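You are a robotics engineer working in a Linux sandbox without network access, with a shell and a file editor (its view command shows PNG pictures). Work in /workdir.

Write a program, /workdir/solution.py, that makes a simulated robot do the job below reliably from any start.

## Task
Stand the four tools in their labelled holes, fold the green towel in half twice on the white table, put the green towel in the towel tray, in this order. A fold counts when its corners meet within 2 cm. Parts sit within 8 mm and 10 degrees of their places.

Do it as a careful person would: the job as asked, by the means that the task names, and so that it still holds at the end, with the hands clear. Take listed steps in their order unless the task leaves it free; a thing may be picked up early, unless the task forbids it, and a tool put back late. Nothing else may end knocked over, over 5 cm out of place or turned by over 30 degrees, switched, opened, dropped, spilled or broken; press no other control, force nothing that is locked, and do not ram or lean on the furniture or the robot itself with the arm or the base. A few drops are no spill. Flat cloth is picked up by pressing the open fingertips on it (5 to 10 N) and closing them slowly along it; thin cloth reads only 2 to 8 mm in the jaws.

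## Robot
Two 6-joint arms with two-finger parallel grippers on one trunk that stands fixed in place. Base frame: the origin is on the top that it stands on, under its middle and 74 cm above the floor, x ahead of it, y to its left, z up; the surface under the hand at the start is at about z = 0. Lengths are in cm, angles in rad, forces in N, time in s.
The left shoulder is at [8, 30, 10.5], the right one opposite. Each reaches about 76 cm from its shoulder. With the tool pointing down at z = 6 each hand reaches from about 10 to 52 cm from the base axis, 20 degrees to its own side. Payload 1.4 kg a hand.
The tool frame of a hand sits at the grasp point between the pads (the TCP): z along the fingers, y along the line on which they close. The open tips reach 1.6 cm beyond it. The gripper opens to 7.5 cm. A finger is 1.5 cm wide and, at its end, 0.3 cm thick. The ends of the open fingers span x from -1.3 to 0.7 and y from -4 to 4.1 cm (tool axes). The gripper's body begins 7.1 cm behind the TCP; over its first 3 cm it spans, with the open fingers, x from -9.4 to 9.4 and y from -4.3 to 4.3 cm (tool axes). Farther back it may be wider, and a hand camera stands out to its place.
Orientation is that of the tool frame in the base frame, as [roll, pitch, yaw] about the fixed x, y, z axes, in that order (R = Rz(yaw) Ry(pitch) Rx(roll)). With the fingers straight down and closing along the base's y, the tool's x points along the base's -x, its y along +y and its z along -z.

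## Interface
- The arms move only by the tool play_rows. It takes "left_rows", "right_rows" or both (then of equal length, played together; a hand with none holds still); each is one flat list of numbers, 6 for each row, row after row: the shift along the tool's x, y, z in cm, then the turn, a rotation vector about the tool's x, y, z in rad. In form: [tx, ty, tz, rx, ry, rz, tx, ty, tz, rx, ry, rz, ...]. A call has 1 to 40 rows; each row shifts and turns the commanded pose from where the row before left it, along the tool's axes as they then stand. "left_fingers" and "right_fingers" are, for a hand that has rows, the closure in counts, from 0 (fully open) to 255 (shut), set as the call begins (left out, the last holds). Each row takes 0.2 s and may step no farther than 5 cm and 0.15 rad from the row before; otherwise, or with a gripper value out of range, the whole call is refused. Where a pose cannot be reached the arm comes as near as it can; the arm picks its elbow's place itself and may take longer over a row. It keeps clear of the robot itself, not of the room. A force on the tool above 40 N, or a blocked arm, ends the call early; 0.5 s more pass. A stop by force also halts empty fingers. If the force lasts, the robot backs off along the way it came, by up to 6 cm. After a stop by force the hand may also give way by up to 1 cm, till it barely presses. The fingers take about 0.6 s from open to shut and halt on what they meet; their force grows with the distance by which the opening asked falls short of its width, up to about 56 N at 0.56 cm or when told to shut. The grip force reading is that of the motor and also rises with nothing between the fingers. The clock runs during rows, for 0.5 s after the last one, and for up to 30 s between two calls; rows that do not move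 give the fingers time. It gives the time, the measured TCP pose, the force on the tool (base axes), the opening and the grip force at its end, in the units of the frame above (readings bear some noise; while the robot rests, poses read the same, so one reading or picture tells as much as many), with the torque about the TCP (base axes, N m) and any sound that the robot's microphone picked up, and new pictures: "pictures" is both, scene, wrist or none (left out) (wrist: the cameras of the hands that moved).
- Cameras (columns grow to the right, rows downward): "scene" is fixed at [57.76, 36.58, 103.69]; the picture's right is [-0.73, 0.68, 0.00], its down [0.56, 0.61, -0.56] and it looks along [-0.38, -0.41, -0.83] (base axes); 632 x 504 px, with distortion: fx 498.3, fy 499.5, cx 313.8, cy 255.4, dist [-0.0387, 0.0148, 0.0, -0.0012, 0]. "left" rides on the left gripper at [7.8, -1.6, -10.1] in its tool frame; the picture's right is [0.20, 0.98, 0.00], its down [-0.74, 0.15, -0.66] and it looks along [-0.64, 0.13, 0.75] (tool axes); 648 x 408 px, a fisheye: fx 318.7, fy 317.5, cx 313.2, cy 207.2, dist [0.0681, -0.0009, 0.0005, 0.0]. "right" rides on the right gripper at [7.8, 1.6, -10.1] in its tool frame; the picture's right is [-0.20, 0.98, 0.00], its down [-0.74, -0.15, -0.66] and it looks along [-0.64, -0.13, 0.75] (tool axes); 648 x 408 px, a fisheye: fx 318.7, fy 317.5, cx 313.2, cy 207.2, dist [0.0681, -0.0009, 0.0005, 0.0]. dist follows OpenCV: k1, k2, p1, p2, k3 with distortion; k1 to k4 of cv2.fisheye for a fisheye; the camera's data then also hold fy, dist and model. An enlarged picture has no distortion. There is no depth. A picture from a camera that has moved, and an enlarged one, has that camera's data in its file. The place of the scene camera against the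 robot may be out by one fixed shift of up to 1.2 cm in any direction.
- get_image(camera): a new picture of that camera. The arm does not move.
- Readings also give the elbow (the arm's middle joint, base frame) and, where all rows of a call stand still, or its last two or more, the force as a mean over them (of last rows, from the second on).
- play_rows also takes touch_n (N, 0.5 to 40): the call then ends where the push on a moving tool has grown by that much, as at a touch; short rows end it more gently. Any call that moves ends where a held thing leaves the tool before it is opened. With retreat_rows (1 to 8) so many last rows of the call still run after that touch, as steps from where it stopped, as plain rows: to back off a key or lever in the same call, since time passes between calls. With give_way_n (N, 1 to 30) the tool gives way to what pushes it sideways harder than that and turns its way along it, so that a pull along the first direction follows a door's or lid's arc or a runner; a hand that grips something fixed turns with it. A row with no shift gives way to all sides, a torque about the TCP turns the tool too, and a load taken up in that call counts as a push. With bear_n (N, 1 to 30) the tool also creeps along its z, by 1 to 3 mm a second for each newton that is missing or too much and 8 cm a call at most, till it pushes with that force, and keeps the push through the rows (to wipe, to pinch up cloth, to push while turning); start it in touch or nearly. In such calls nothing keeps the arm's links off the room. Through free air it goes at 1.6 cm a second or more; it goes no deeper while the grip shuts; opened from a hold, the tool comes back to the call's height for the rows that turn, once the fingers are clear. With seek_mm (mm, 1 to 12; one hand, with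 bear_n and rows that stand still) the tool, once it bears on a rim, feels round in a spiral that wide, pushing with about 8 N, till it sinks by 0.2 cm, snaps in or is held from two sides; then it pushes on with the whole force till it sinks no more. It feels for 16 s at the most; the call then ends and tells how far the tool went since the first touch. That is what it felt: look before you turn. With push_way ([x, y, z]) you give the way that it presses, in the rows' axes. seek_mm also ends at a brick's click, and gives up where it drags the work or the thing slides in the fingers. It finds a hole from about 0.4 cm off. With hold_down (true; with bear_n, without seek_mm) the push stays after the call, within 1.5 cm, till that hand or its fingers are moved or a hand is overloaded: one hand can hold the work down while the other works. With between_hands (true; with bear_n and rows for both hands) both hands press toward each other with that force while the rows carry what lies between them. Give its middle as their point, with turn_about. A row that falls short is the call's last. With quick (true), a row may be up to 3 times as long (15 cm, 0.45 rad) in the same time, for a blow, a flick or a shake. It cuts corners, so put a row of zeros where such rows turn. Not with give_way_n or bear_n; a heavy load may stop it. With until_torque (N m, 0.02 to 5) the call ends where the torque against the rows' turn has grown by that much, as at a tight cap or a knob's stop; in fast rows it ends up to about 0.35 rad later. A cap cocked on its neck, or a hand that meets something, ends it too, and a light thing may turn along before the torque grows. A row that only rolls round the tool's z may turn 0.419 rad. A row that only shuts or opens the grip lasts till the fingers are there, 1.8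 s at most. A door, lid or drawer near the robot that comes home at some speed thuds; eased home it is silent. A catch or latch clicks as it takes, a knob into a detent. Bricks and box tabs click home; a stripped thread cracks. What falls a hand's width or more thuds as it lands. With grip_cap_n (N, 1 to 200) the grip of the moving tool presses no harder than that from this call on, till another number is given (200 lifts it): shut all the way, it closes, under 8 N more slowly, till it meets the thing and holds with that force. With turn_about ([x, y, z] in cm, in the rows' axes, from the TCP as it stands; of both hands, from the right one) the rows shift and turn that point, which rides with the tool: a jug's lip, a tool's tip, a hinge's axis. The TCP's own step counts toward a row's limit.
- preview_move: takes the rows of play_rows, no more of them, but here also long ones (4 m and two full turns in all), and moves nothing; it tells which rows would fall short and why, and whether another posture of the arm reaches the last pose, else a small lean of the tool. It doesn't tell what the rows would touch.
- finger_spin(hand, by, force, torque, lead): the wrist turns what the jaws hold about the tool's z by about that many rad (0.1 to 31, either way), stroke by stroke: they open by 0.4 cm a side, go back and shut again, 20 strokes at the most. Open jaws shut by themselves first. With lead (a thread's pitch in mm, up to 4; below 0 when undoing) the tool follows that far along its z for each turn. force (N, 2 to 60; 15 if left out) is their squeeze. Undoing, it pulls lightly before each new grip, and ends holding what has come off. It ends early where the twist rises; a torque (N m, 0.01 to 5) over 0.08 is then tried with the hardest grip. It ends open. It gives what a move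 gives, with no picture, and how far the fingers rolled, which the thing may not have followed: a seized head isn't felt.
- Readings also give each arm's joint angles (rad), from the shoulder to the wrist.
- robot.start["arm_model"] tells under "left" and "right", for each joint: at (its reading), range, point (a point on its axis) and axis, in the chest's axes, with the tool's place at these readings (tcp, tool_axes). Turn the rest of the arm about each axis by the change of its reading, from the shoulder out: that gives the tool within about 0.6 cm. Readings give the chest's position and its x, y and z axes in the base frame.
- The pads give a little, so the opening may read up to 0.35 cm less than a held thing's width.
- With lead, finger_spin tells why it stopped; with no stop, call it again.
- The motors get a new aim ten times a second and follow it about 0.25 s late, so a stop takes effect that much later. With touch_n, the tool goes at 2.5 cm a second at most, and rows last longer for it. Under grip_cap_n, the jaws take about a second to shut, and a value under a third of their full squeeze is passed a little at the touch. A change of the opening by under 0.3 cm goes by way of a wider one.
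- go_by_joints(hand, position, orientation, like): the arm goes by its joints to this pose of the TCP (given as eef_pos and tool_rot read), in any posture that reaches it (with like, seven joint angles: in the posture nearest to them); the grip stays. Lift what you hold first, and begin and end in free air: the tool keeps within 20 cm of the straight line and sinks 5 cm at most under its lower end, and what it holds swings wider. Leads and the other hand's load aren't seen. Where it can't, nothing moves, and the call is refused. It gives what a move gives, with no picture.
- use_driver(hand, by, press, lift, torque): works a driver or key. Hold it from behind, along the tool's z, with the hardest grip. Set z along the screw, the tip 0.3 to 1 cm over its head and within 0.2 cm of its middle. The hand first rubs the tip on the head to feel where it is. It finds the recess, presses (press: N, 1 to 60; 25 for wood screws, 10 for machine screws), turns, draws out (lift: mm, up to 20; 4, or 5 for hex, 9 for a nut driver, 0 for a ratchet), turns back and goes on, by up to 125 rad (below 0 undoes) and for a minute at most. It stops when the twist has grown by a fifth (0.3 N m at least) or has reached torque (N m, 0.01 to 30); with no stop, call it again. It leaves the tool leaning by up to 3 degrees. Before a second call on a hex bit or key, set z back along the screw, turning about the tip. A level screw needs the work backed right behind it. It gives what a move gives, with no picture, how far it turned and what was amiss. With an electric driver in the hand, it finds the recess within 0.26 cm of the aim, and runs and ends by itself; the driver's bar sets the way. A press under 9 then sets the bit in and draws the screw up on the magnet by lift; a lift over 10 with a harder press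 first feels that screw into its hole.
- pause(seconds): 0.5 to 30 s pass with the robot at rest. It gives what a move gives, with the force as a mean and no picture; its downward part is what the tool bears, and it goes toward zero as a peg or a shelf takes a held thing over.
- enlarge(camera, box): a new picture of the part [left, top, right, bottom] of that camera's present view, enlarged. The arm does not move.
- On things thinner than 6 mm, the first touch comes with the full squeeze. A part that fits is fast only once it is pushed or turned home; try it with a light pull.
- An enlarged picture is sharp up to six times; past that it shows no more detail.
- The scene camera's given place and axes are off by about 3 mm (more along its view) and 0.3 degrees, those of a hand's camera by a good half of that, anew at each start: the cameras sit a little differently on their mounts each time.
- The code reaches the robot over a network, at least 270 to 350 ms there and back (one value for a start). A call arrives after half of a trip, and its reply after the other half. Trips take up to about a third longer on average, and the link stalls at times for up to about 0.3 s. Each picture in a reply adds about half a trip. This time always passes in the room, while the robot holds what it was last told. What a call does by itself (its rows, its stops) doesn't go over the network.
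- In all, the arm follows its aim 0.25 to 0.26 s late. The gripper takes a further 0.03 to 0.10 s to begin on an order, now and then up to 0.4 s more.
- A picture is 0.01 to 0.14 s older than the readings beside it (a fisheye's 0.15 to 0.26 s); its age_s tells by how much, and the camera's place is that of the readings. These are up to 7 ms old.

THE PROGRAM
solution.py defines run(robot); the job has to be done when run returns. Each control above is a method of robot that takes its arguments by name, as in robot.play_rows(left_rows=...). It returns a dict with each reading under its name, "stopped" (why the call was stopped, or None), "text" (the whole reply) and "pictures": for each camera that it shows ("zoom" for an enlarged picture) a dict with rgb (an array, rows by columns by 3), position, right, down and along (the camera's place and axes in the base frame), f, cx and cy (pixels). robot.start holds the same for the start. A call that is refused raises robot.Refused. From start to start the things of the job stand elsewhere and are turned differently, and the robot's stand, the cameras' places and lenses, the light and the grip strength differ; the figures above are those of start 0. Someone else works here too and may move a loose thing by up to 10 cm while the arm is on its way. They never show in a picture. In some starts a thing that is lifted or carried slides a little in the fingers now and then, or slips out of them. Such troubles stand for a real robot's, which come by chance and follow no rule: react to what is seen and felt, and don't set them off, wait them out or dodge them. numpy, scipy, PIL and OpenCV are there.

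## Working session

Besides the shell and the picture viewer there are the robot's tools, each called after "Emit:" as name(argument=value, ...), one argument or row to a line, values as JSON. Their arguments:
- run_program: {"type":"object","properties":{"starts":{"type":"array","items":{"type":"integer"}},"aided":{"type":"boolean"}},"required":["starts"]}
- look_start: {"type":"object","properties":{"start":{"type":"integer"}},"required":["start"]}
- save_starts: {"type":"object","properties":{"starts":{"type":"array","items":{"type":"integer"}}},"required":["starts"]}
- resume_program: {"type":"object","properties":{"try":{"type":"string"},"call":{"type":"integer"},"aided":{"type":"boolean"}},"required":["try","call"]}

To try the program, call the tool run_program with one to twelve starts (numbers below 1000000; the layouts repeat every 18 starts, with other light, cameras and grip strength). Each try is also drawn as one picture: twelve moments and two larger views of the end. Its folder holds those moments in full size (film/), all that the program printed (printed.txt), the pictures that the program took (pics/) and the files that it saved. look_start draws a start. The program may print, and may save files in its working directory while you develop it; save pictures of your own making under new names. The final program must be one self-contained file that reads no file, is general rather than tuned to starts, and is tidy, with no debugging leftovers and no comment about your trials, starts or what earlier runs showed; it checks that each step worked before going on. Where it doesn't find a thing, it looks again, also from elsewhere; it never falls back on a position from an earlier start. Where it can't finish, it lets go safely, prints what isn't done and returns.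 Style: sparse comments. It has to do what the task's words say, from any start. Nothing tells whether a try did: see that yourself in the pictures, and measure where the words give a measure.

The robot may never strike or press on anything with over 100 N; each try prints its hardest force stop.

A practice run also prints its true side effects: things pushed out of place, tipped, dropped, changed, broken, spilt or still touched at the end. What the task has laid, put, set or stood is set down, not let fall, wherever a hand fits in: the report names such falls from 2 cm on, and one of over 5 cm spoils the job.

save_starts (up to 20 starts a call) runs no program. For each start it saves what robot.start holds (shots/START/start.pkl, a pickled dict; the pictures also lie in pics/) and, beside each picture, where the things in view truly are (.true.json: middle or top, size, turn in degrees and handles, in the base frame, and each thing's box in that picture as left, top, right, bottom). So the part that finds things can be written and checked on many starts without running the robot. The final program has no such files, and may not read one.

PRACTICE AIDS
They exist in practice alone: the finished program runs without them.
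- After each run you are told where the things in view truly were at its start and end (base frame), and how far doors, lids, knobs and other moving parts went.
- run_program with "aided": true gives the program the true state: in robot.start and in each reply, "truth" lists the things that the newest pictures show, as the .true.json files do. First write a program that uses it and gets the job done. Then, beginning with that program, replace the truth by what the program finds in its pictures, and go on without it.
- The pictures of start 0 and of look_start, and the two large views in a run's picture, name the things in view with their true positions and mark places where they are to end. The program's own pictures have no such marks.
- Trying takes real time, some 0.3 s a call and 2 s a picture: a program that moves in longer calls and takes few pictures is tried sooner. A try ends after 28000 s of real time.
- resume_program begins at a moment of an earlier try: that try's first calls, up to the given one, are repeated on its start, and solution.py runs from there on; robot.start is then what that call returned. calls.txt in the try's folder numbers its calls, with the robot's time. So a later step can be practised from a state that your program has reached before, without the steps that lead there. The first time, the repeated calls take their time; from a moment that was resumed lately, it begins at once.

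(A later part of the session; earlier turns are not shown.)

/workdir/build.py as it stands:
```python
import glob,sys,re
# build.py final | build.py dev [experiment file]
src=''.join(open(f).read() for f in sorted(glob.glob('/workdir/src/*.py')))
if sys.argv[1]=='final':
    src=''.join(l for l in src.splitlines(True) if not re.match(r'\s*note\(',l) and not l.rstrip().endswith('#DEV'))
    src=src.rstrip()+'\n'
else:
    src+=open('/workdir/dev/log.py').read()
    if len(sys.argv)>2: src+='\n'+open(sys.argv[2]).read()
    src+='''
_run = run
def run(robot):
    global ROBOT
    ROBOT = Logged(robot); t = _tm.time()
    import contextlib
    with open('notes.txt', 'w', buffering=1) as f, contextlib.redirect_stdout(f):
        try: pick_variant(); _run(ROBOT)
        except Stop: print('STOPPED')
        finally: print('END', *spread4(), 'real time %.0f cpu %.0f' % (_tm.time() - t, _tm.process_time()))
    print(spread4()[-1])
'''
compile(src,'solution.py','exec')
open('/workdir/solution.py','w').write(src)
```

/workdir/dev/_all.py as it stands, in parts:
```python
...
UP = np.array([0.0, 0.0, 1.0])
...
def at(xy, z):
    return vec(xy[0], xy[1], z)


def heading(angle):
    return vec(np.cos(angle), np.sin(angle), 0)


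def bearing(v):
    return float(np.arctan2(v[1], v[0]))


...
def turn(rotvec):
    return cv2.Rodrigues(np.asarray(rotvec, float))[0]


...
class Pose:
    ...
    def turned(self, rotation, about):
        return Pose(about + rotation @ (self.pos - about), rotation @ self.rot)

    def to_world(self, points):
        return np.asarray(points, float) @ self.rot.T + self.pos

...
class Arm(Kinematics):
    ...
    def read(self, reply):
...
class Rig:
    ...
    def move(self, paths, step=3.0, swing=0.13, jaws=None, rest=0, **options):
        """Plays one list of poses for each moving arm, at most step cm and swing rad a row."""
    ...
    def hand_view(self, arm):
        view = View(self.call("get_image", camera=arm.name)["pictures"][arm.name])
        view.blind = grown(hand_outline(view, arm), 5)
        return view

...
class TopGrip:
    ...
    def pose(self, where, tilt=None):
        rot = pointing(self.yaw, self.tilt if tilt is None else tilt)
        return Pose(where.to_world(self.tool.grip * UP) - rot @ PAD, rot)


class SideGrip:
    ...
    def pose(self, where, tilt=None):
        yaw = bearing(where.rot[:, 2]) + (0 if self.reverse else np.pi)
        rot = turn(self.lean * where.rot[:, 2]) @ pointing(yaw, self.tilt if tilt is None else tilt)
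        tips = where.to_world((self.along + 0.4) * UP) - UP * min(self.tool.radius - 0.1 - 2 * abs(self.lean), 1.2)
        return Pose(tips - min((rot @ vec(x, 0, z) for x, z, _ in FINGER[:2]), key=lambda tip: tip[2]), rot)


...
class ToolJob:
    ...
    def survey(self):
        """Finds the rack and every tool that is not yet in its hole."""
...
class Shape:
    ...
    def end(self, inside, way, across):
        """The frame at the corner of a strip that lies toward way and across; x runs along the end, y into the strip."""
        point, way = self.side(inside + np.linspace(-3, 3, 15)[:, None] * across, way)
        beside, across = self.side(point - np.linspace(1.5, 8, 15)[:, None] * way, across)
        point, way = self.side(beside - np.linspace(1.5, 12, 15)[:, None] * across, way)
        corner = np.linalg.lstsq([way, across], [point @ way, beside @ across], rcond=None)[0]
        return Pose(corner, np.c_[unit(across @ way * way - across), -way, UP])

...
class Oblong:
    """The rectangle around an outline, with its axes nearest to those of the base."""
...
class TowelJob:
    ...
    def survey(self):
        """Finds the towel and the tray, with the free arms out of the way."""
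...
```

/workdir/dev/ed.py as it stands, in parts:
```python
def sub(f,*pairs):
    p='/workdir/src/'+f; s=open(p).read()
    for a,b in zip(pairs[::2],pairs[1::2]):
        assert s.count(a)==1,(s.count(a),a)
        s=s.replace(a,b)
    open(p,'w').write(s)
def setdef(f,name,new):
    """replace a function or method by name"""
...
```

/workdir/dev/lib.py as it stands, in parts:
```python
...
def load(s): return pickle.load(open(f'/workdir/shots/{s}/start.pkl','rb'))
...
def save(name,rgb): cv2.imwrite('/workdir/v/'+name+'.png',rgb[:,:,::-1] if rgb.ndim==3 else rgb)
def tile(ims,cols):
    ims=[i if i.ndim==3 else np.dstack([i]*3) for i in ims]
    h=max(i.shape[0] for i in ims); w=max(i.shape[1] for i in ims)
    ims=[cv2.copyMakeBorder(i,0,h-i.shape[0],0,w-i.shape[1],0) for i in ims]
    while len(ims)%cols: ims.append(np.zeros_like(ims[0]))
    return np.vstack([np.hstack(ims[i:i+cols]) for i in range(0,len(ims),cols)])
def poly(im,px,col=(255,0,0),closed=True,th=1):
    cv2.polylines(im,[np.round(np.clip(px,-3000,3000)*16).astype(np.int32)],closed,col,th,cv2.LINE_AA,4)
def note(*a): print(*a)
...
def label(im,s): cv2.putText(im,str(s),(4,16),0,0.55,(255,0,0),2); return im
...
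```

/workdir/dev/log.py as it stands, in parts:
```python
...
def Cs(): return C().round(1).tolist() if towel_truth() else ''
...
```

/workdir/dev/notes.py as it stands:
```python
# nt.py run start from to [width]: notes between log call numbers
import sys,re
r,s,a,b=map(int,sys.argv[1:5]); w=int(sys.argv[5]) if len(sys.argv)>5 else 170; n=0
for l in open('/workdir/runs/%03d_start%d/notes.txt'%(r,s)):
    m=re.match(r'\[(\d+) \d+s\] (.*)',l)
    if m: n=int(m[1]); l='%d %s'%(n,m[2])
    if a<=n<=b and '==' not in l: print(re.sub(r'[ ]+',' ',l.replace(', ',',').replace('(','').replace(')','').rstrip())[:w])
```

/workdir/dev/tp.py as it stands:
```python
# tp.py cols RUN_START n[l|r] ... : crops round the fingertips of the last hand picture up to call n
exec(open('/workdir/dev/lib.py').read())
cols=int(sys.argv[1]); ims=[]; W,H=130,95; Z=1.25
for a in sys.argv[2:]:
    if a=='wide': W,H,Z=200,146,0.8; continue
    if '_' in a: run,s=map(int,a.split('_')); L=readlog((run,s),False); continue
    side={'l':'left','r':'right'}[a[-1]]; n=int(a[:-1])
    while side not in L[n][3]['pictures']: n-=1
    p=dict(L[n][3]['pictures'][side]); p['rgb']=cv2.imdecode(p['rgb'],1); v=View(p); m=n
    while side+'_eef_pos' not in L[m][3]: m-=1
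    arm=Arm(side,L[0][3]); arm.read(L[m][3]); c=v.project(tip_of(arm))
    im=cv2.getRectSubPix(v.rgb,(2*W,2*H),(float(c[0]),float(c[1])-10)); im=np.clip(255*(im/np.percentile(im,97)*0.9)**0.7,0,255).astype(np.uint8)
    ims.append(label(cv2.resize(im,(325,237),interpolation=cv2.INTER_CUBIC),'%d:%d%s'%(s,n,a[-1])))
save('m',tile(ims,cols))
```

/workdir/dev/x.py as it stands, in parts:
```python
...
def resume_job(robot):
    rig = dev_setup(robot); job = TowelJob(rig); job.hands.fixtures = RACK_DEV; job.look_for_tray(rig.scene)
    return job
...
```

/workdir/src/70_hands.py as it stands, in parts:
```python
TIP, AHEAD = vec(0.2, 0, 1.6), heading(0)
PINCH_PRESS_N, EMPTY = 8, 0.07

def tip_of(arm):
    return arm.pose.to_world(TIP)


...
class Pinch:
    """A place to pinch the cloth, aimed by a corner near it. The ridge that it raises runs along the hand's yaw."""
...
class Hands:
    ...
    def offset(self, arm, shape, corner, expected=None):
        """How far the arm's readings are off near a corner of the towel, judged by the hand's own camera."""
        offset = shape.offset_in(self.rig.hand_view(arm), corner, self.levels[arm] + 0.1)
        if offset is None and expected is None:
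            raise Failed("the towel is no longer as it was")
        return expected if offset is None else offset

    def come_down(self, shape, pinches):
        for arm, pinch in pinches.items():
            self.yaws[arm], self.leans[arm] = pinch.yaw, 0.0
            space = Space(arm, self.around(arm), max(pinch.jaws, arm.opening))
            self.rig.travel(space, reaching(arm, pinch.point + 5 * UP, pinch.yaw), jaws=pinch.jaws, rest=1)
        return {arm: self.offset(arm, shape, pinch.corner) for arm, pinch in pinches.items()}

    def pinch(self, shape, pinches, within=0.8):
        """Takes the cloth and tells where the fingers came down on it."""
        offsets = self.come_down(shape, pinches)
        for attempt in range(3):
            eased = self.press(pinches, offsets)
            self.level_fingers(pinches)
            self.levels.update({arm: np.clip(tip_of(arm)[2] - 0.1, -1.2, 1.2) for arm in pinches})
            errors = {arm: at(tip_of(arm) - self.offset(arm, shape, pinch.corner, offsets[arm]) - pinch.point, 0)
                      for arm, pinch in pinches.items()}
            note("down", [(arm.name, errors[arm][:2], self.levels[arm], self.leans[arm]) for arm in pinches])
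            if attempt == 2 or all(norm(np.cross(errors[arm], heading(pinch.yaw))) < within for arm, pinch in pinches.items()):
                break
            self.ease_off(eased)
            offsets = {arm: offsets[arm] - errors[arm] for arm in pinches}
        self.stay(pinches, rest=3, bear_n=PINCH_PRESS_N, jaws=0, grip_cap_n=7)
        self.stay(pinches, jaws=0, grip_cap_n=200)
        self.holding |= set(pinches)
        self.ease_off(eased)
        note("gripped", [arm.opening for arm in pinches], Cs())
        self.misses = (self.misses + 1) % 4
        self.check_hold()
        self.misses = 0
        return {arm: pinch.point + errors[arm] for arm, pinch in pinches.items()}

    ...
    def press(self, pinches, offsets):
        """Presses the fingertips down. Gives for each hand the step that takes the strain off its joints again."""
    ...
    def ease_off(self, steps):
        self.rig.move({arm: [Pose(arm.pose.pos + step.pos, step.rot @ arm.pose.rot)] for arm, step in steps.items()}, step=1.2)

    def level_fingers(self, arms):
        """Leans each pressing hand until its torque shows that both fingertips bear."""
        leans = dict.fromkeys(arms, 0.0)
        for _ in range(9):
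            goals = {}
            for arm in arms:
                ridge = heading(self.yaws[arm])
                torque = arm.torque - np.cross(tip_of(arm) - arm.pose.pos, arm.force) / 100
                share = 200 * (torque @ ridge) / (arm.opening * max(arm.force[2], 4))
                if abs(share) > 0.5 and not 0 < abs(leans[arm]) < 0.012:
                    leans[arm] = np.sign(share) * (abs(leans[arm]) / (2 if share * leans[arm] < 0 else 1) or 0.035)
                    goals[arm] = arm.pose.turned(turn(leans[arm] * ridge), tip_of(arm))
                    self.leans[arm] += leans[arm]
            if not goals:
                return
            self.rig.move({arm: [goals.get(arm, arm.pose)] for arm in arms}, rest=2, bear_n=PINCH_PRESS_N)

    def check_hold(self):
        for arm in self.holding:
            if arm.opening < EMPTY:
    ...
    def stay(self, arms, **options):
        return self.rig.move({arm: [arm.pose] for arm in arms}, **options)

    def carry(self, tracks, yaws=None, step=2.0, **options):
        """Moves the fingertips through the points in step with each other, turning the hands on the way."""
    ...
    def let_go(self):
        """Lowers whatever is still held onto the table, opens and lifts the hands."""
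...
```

Emit:
run_program(
  starts=[39,43,44],
  aided=true,
)

```text
start 39: the program ran to its end; ended at 296 s after 175 calls; force stops 0; side effects: none; picture: runs/058_start39/film.png
truly, at the start (base frame, cm): plate cleaner bottle middle [37.3, -34.4, 5.8], turned 69.0 degrees; bed glue tube middle [30.6, -31.3, 4.6], turned 106.0 degrees; nozzle needle tube middle [33.7, -40.3, 3.7], turned 119.0 degrees; nozzle brush middle [27.8, -55.7, 1.0], turned -99.0 degrees; green towel middle [26.6, -9.2, 1.6], its own corners [[21.3, -13.7, 0.1], [30.3, -19.5, 1.0], [28.5, 3.7, 0.1], [23.9, 1.1, 0.1]], 24% lying open; white table top [15.5, -14.0, 0.0], turned -90.0 degrees; tray top [28.2, 20.7, 0.4], turned 83.0 degrees; towel tray middle [28.2, 20.7, 1.3], turned 83.0 degrees; red motor plug middle [35.3, 43.8, 0.6], turned -180.0 degrees; blue motor plug middle [40.0, 48.8, 0.6], turned -180.0 degrees; green motor plug middle [25.9, 44.8, 0.6], turned -180.0 degrees; yellow motor plug middle [30.6, 49.8, 0.6], turned -180.0 degrees
truly, at the end (base frame, cm): plate cleaner bottle middle [37.3, -34.4, 5.8], turned 69.0 degrees; bed glue tube middle [30.6, -31.3, 4.6], turned 106.0 degrees; nozzle needle tube middle [33.7, -40.3, 3.7], turned 119.0 degrees; nozzle brush middle [27.8, -55.7, 1.0], turned -99.0 degrees; green towel middle [26.6, -9.2, 1.6], its own corners [[21.3, -13.7, 0.1], [30.3, -19.5, 1.0], [28.5, 3.7, 0.1], [23.9, 1.1, 0.1]], 24% lying open; white table top [15.5, -14.0, 0.0], turned -90.0 degrees; tray top [28.2, 20.7, 0.4], turned 83.0 degrees; towel tray middle [28.2, 20.7, 1.3], turned 83.0 degrees
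max 23.3 23.3

start 43: the program ran to its end; ended at 293 s after 181 calls; force stops 0; side effects: none; picture: runs/058_start43/film.png
truly, at the start (base frame, cm): plate cleaner bottle middle [37.5, -31.1, 5.8], turned 72.0 degrees; bed glue tube middle [24.8, -28.8, 4.6], turned 71.0 degrees; nozzle needle tube middle [24.6, -46.6, 3.7], turned 96.0 degrees; nozzle brush middle [40.6, -48.8, 1.0], turned -93.0 degrees; green towel middle [26.6, -9.2, 1.6], its own corners [[21.3, -13.7, 0.1], [30.3, -19.5, 1.0], [28.5, 3.7, 0.1], [23.9, 1.1, 0.1]], 24% lying open; white table top [15.5, -14.0, 0.0], turned -90.0 degrees; tray top [27.2, 21.5, 0.4], turned 97.0 degrees; towel tray middle [27.2, 21.5, 1.3], turned 97.0 degrees; red motor plug middle [35.3, 43.8, 0.6], turned -180.0 degrees; blue motor plug middle [40.0, 48.8, 0.6], turned -180.0 degrees; green motor plug middle [25.9, 44.8, 0.6], turned -180.0 degrees; yellow motor plug middle [30.6, 49.8, 0.6], turned -180.0 degrees
truly, at the end (base frame, cm): plate cleaner bottle middle [37.5, -31.1, 5.8], turned 72.0 degrees; bed glue tube middle [24.8, -28.8, 4.6], turned 71.0 degrees; nozzle needle tube middle [24.6, -46.6, 3.7], turned 96.0 degrees; nozzle brush middle [40.6, -48.8, 1.0], turned -93.0 degrees; green towel middle [26.6, -9.2, 1.6], its own corners [[21.3, -13.7, 0.1], [30.3, -19.5, 1.0], [28.5, 3.7, 0.1], [23.9, 1.1, 0.1]], 24% lying open; white table top [15.5, -14.0, 0.0], turned -90.0 degrees; tray top [27.2, 21.5, 0.4], turned 97.0 degrees; towel tray middle [27.2, 21.5, 1.3], turned 97.0 degrees
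max 23.3 23.3

start 44: the program ran to its end; ended at 295 s after 180 calls; force stops 0; side effects: none; picture: runs/058_start44/film.png
truly, at the start (base frame, cm): plate cleaner bottle middle [37.6, -27.2, 5.8], turned 119.0 degrees; bed glue tube middle [26.5, -30.3, 4.6], turned 78.0 degrees; nozzle needle tube middle [42.7, -36.2, 3.7], turned 59.0 degrees; nozzle brush middle [25.7, -58.2, 1.0], turned -77.0 degrees; green towel middle [26.6, -9.2, 1.6], its own corners [[21.3, -13.7, 0.1], [30.3, -19.5, 1.0], [28.5, 3.7, 0.1], [23.9, 1.1, 0.1]], 24% lying open; tray top [33.0, 21.9, 0.4], turned 94.0 degrees; towel tray middle [33.0, 21.9, 1.3], turned 94.0 degrees; red motor plug middle [35.3, 43.8, 0.6], turned -180.0 degrees; blue motor plug middle [40.0, 48.8, 0.6], turned -180.0 degrees; green motor plug middle [25.9, 44.8, 0.6], turned -180.0 degrees; yellow motor plug middle [30.6, 49.8, 0.6], turned -180.0 degrees
truly, at the end (base frame, cm): plate cleaner bottle middle [37.6, -27.2, 5.8], turned 119.0 degrees; bed glue tube middle [26.5, -30.3, 4.6], turned 78.0 degrees; nozzle needle tube middle [42.7, -36.2, 3.7], turned 59.0 degrees; nozzle brush middle [25.7, -58.2, 1.0], turned -77.0 degrees; green towel middle [26.6, -9.2, 1.6], its own corners [[21.3, -13.7, 0.1], [30.3, -19.5, 1.0], [28.5, 3.7, 0.1], [23.9, 1.1, 0.1]], 24% lying open; white table top [15.5, -14.0, 0.0], turned -90.0 degrees; tray top [33.0, 21.9, 0.4], turned 94.0 degrees; towel tray middle [33.0, 21.9, 1.3], turned 94.0 degrees
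max 23.3 23.3
```

```bash
cd /workdir && python3 - <<'E'
exec(open('/workdir/dev/lib.py').read())
ims=[]
for s in (39,43,44):
    for k,R in enumerate(np.load('runs/058_start%d/sweeps.npy'%s)):
        im=np.full((260,310,3),255,np.uint8); X=155+R[:,1]*1100
        poly(im,np.array([[0,130],[310,130]]),(200,200,200),False); poly(im,np.array([[155,0],[155,260]]),(200,200,200),False)
        poly(im,np.c_[X,130-R[:,2]*2.2],(255,0,0),False); poly(im,np.c_[X,130-R[:,3]*10],(0,0,255),False); poly(im,np.c_[X,250-(R[:,5]-R[:,5].min())*150],(0,150,0),False)
        for x,y in zip(X,130-R[:,2]*2.2): cv2.circle(im,(int(x),int(y)),2,(255,0,0),-1)
        cv2.circle(im,(int(X[0]),int(130-R[0,2]*2.2)),5,(0,0,0),1)
        ims.append(label(im,'%d %d'%(s,k)))
save('m',tile(ims,5))
E
```

```text
(no output)
```

View /workdir/v/m.png

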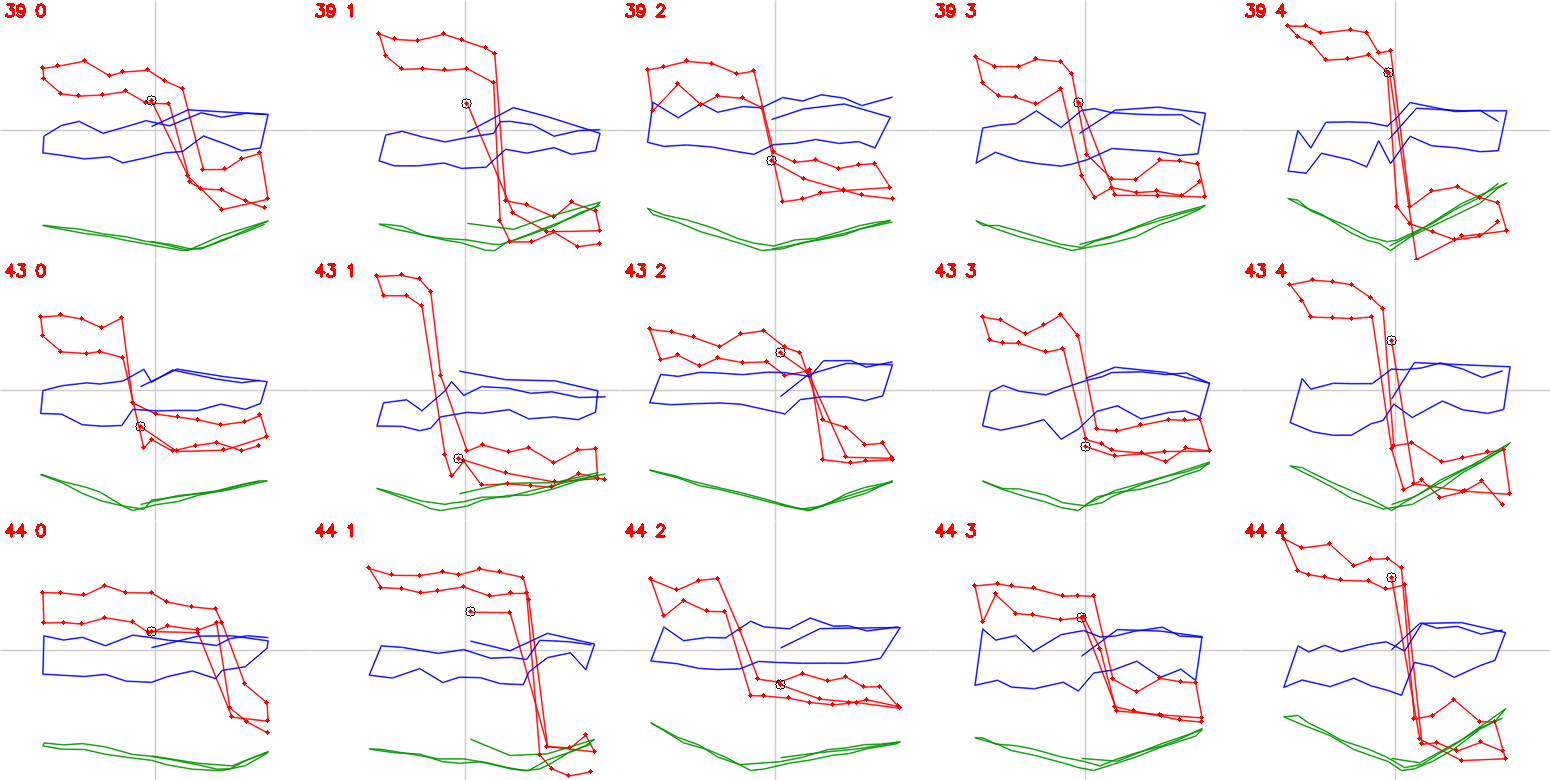

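```bash
cd /workdir
python3 - <<'E'
exec(open('dev/ed.py').read())
setdef('70_hands.py','level_fingers','''
    def level_fingers(self, arms):
        """Leans each pressing hand in ever smaller steps away from the fingertip that bears, until both do."""
        steps = dict.fromkeys(arms, 0.0)
        for _ in range(10):
            pending = [arm for arm in arms if not 0 < abs(steps[arm]) < 0.012]
            if not pending:
                return
            for arm in pending:
                torque = (arm.torque - np.cross(tip_of(arm) - arm.pose.pos, arm.force) / 100) @ heading(self.yaws[arm])
                steps[arm] = np.copysign(steps[arm] / (2 if torque * steps[arm] < 0 else 1) or 0.04, torque)
            self.lean({arm: steps[arm] * (arm in pending) for arm in arms}, bear_n=LEVEL_PRESS_N)

    def lean(self, angles, wait=0, **options):
        for arm, angle in angles.items():
            self.leans[arm] += angle
        self.rig.move({arm: [arm.pose] * wait + [arm.pose.turned(turn(angle * heading(self.yaws[arm])), tip_of(arm))]
                       for arm, angle in angles.items()}, rest=2, **options)
''')
sub('70_hands.py','PINCH_PRESS_N, EMPTY = 8, 0.07','PINCH_PRESS_N, LEVEL_PRESS_N, EMPTY = 8, 11, 0.07')
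E
cat > dev/e31.py <<'E'
def bite(job, shape, end, side, w, gap, bias, t, F=7, sweep=False):
    H, rig, arm = job.hands, job.rig, job.right
    pin = Pinch(end.to_world([side, w / 2 - gap, 0]), bearing(end.rot[:, 0]), w, end.to_world([2 if side < 9 else 12, 1, 0]))
    s = np.sign(np.cross(end.rot[:, 0], end.rot[:, 1])[2]); pins = {arm: pin}
    off = H.come_down(shape, pins); H.leans[arm] = s * 0.25 / w
    for k in range(2):
        e = H.press(pins, off); H.level_fingers(pins); H.levels[arm] = tip_of(arm)[2] - 0.1
        err = at(tip_of(arm) - H.offset(arm, shape, pin.corner, off[arm]) - pin.point, 0)
        if k or abs(err @ end.rot[:, 1]) < 0.3: break
        H.ease_off(e); off[arm] = off[arm] - err
    lv = arm.pose.rot[2, 1]
    if sweep:
        o = []
        for d in [-0.04] + [0.015] * 10 + [-0.11]:
            H.lean({arm: s * d}, bear_n=11); tq = 100 * arm.torque - np.cross(tip_of(arm) - arm.pose.pos, arm.force)
            o.append('%.0f/%.0f/%.2f' % (1000 * arm.pose.rot[2, 1], tq @ heading(pin.yaw), tip_of(arm)[2]))
        note('sweep', *o)
    H.lean({arm: s * bias}, wait=4, bear_n=F); ws = []
    if t:
        a = w
        for b in (w - 0.6, w - 1.2, w - 1.8)[:2 if w < 3 else 3]:
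            H.lean({arm: s * t * (1 / b - 1 / a)}, wait=2, bear_n=F, jaws=b, grip_cap_n=200); a = b; ws.append(arm.opening)
    H.stay(pins, rest=3, bear_n=F, jaws=0, grip_cap_n=7.9); ws.append(arm.opening)
    H.stay(pins, jaws=0, grip_cap_n=200); H.ease_off(e); rig.hand_view(arm)
    note('BITE', side, w, gap, bias, t, 'err', err @ end.rot[:, 1], 'level', lv, ws, arm.opening)
    H.stay(pins, jaws=w, rest=2); H.carry({arm: [tip_of(arm) + 5 * UP]})
def run(robot):
    job = resume_job(robot)
    for i, (which, *args) in enumerate(eval(open('/workdir/dev/queue.txt').read())):
        if i % 2 == 0:
            shape = job.survey(); strip = Oblong(shape); note('survey', Cs())
            ends = {s: shape.end(strip.pose.pos, s * strip.leftward, -strip.ahead) for s in (1, -1)}
        try: bite(job, shape, ends[which], *args)
        except Failed as e: print(e); job.hands.let_go()
E
echo "[(1,7,3.6,.4,.015,0,7,True),(-1,7,3.6,.4,.015,.25),(1,4,4.6,.4,.015,0),(-1,4,2.6,.4,.02,.25),(1,10.5,4.6,.4,.015,.25),(-1,10.5,3.6,.4,.04,.25)]" > dev/queue.txt; cat dev/x.py dev/e31.py > dev/_e.py; python3 build.py dev dev/_e.py; sed -n 326,331p runs/057_start39/calls.txt | cut -c1-100
```

```text
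326 659.3 s play_rows
327 664.9 s play_rows
328 669.8 s play_rows
329 670.1 s get_image
330 672.4 s enlarge
331 678.5 s play_rows
```

Emit:
resume_program(
  try="057_start39",
  call=328,
  aided=true,
)

```text
start 39: the program ran to its end; ended at 950 s after 155 calls; force stops 0; side effects: none; picture: runs/059_start39/film.png
truly, at the start (base frame, cm): plate cleaner bottle middle [37.3, -34.4, 5.8], turned 69.0 degrees; bed glue tube middle [30.6, -31.3, 4.6], turned 106.0 degrees; nozzle needle tube middle [33.7, -40.3, 3.7], turned 119.0 degrees; nozzle brush middle [27.8, -55.7, 1.0], turned -99.0 degrees; green towel middle [26.6, -9.2, 1.6], its own corners [[21.3, -13.7, 0.1], [30.3, -19.5, 1.0], [28.5, 3.7, 0.1], [23.9, 1.1, 0.1]], 24% lying open; white table top [15.5, -14.0, 0.0], turned -90.0 degrees; tray top [28.2, 20.7, 0.4], turned 83.0 degrees; towel tray middle [28.2, 20.7, 1.3], turned 83.0 degrees; red motor plug middle [35.3, 43.8, 0.6], turned -180.0 degrees; blue motor plug middle [40.0, 48.8, 0.6], turned -180.0 degrees; green motor plug middle [25.9, 44.8, 0.6], turned -180.0 degrees; yellow motor plug middle [30.6, 49.8, 0.6], turned -180.0 degrees
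truly, at the end (base frame, cm): plate cleaner bottle middle [15.6, -53.4, 6.2], turned 8.0 degrees; bed glue tube middle [15.5, -48.5, 5.0], turned 46.0 degrees; nozzle needle tube middle [15.5, -43.9, 4.1], turned 79.0 degrees; nozzle brush middle [15.5, -39.2, 6.9], turned -19.0 degrees; green towel middle [41.4, -17.0, 0.2], its own corners [[48.5, -35.9, 0.1], [48.0, -36.4, 0.7], [48.2, 2.2, 0.7], [47.9, 2.6, 0.3]], 50% lying open; white table top [15.5, -14.0, 0.0], turned -90.0 degrees; tray top [28.2, 20.7, 0.4], turned 83.0 degrees; green motor plug middle [25.9, 44.8, 0.6], turned -180.0 degrees; towel tray middle [28.2, 20.7, 1.3], turned 83.0 degrees; red motor plug middle [35.3, 43.8, 0.6], turned -180.0 degrees; yellow motor plug middle [30.6, 49.8, 0.6], turned -180.0 degrees; blue motor plug middle [40.0, 48.8, 0.6], turned -180.0 degrees; wiring chart middle [-3.4, 66.0, 13.3], turned 90.0 degrees
max 39.0 39.0
```

```bash
cd /workdir && grep -E "BITE|sweep" runs/059_start39/notes.txt; python3 dev/tp.py 3 59_39 $(grep BITE runs/059_start39/notes.txt | sed 's/^\[\([0-9]*\) .*/\1r/')
```

```text
[30 723s] sweep 11/-34/0.17 6/-26/0.14 -5/-20/0.13 -17/-11/0.10 -25/15/0.10 -37/26/0.10 -46/29/0.12 -58/30/0.14 -76/32/0.15 -92/30/0.17 -106/34/0.20 -17/-11/0.11
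[35 732s] BITE 7 3.6 0.4 0.015 0 err -0.221 level -0.021 [2.01] 0.22
[55 768s] BITE 7 3.6 0.4 0.015 0.25 err -0.126 level 0.06 [2.79, 2.45, 1.82, 1.38] 0.26
[76 806s] BITE 4 4.6 0.4 0.015 0 err -0.194 level -0.007 [0.81] 0.35
[96 844s] BITE 4 2.6 0.4 0.02 0.25 err -0.202 level 0.09 [1.98, 1.37, 1.28] 0.27
[130 905s] BITE 10.5 4.6 0.4 0.015 0.25 err 0.034 level 0.005 [4.26, 3.43, 2.81, 0.37] 0.4
[153 945s] BITE 10.5 3.6 0.4 0.04 0.25 err -0.106 level 0.07 [2.97, 2.69, 2.07, 1.17] 0.25
```

View /workdir/v/m.png

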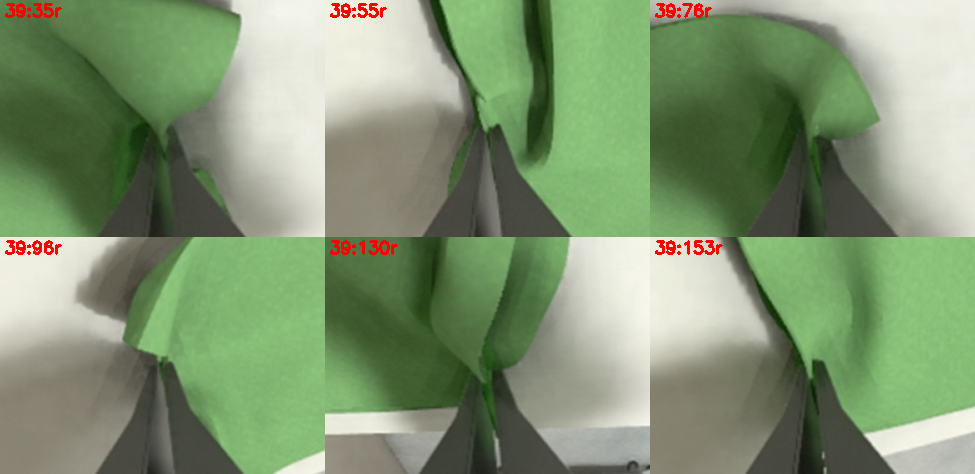

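```bash
cd /workdir
python3 dev/lm.py 6 260 57_38 174 200 57_40 133 158 204 233 265 288 57_43 124 147 57_45 127 149 57_46 254 286 315 337 57_47 216 241 57_41 124 149 57_44 132 156 57_37 136 160; for a in "38 173 200" "40 203 233" "40 264 288" "43 123 147" "45 126 149" "46 314 337" "47 215 241"; do python3 dev/notes.py 57 $a 400 | grep -E "flaps \[\[|gripped|taut" | sed 's/\[\[.*\]\]$//' | cut -c1-110 | tr '\n' ' '; echo; done
```

```text
174 flaps [[16.01, 2.2 ],[ 43.96,-23.26],1,np.False_,0.007,-0.22] 187 gripped [0.25]  189 taut? 34.712 [-1.66 0.58] 190 taut? 35.545 [-0.86 2.01] 191 taut? 35.647 [-0.84 2.25] 192 taut? 35.768 [4.32 2.74] 
204 flaps [[15.99, 2.83],[ 43.31,-22.07],1,np.False_,0.007,-0.14] 220 gripped [0.28]  222 taut? 34.018 [-0.47 0.72] 223 taut? 35.467 [-1.03 1.2 ] 224 taut? 35.667 [-0.57 2.25] 225 taut? 35.871 [4.62 2.21] 
265 flaps [[16.3 , 2.66],[ 44.79,-22.86],1,np.False_,0.007,-0.13] 277 gripped [0.16]  279 taut? 35.578 [2.07 0.23] 280 taut? 36.209 [-1.87 1.56] 
124 flaps [[15.78, 2.7 ],[ 41.32,-27.46],1,np.True_,0.0,-0.74] 137 gripped [0.2]  139 taut? 36.642 [0.01 0.32] 147 flaps [[35.15,-5.78],[ 24.7 ,-41.66],1,np.False_,0.042,-0.54,[35.15,-5.78],[ 35.41,-39.78],1,np.False_,0.2 
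127 flaps [[15.81, 2.65],[ 40.17,-27.65],1,np.True_,0.0,-0.45] 138 gripped [0.25]  140 taut? 35.727 [ 0.94 -0.02] 141 taut? 36.178 [-1.71 0.63] 
315 flaps [[16.27, 2.7 ],[ 44.52,-25.09],1,np.False_,0.068,-0.32,[32.63,-7.68],[ 30.68,-43.62],1,np.False_,0.0 327 gripped [0.19]  329 taut? 36.997 [0.31 0.01] 337 flaps [[32.41,-0.79],[ 44.48,-37.65],2,np.False_,0.018,-0.59] 337 flaps [[32.41,-0.79],[ 44.48,-37.65],2,np.False_,0.018,-0.59] 
216 flaps [[16.15, 2.61],[ 46.71,-21.62],1,np.True_,0.006,-0.33] 230 gripped [0.28]  232 taut? 35.554 [ 0.17 -0.38] 233 taut? 36.383 [-2.11 1.21] 
```

View /workdir/v/m.png

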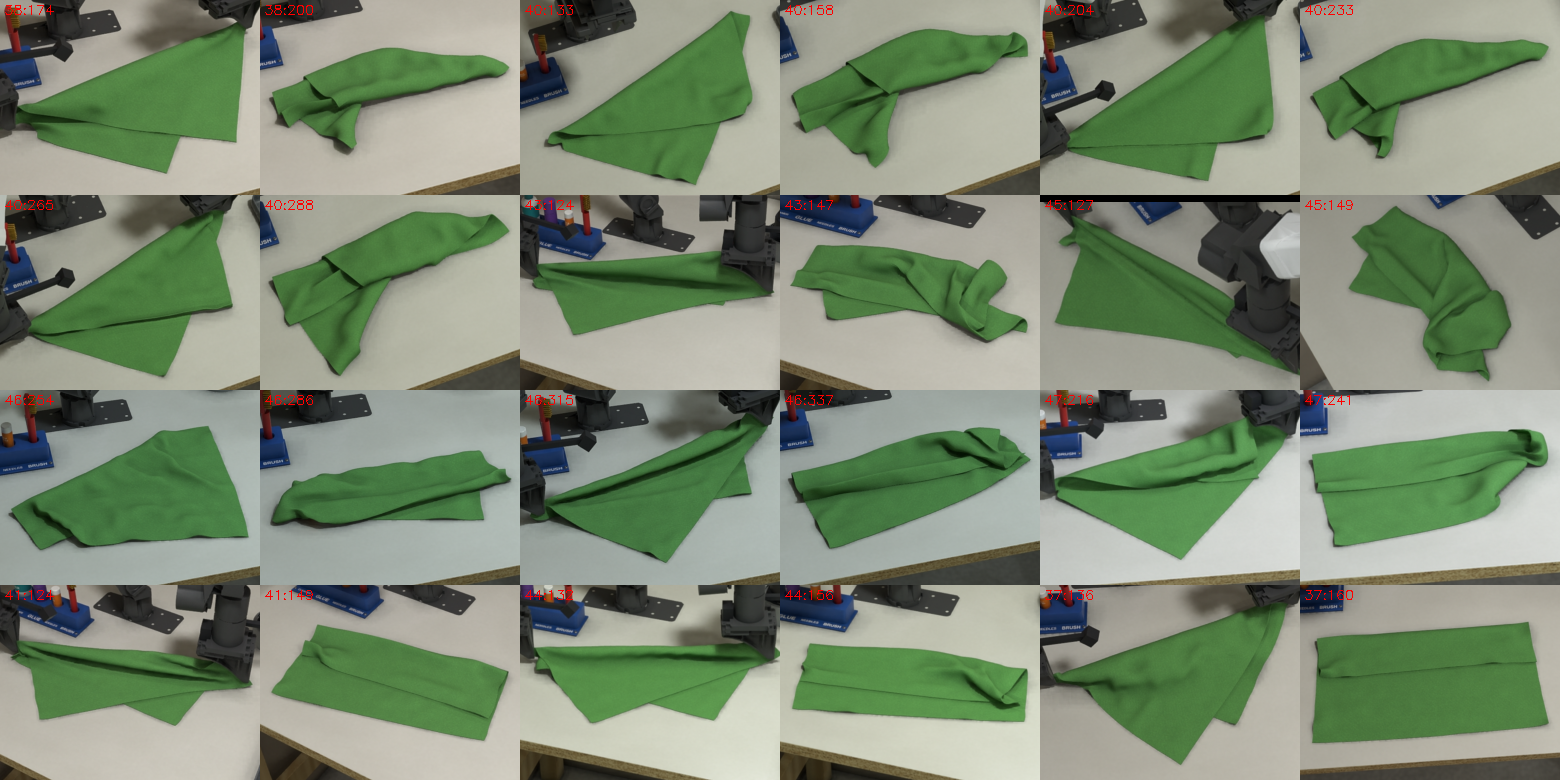

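```bash
cd /workdir && python3 dev/lm.py 5 310 57_43 139 57_45 140 57_46 329 57_47 232 57_44 146; for a in "43 114 147" "45 117 149" "47 209 241"; do python3 dev/notes.py 57 $a 400 | grep -E "caught|span|gripped|hanging"| cut -c1-140; done
```

```text
114 caught 0.20 [[32.5,-20.5,21.5]] [[33.1,-21.0,19.9],[32.5,-24.3,25.2],[31.0,-20.2,63.3],[32.6,-22.2,46.4]]
122 span 45.02 [[40.7,5.9,25.7],[40.4,-3.1,20.9],[52.8,-38.3,25.6],[50.8,-28.4,12.3]]
137 gripped [0.2] [[16.3,2.6,1.3],[23.3,-4.4,0.1],[31.5,-41.7,0.9],[40.4,-27.4,0.4]]
138 hanging [0.19,0.2] [[54.8,-1.6,24.5],[49.3,-7.7,17.8],[55.6,-31.9,1.8],[58.5,-40.1,25.7]]
117 caught 0.19 [[30.7,-20.2,22.8]] [[30.7,-20.6,21.0],[25.3,-22.9,26.1],[32.6,-16.2,62.3],[33.2,-12.4,45.6]]
125 span 44.552 [[40.5,5.9,25.7],[40.5,-3.2,22.2],[55.7,-37.0,24.3],[50.6,-28.7,12.4]]
138 gripped [0.25] [[15.8,3.2,1.3],[22.4,-4.5,0.1],[30.7,-41.6,0.1],[39.0,-27.6,0.3]]
139 hanging [0.18,0.25] [[54.6,-1.4,24.0],[52.9,-7.4,19.1],[55.2,-32.6,2.0],[58.4,-39.7,26.0]]
209 caught 0.18 [[26.6,-25.4,17.1]] [[27.1,-16.5,33.8],[31.3,-19.4,59.7],[34.2,-17.7,24.4],[27.2,-23.8,13.4]]
214 span 45.787 [[52.4,-21.4,3.2],[54.0,-38.4,26.7],[43.3,-2.2,19.2],[39.3,7.4,26.8]]
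230 gripped [0.28] [[45.1,-22.5,0.6],[30.0,-42.2,2.0],[29.0,-5.6,0.4],[17.4,3.2,2.7]]
231 hanging [0.16,0.28] [[56.8,-38.9,23.0],[48.3,-38.2,0.1],[51.5,-16.8,5.9],[53.5,-1.0,24.0]]
```

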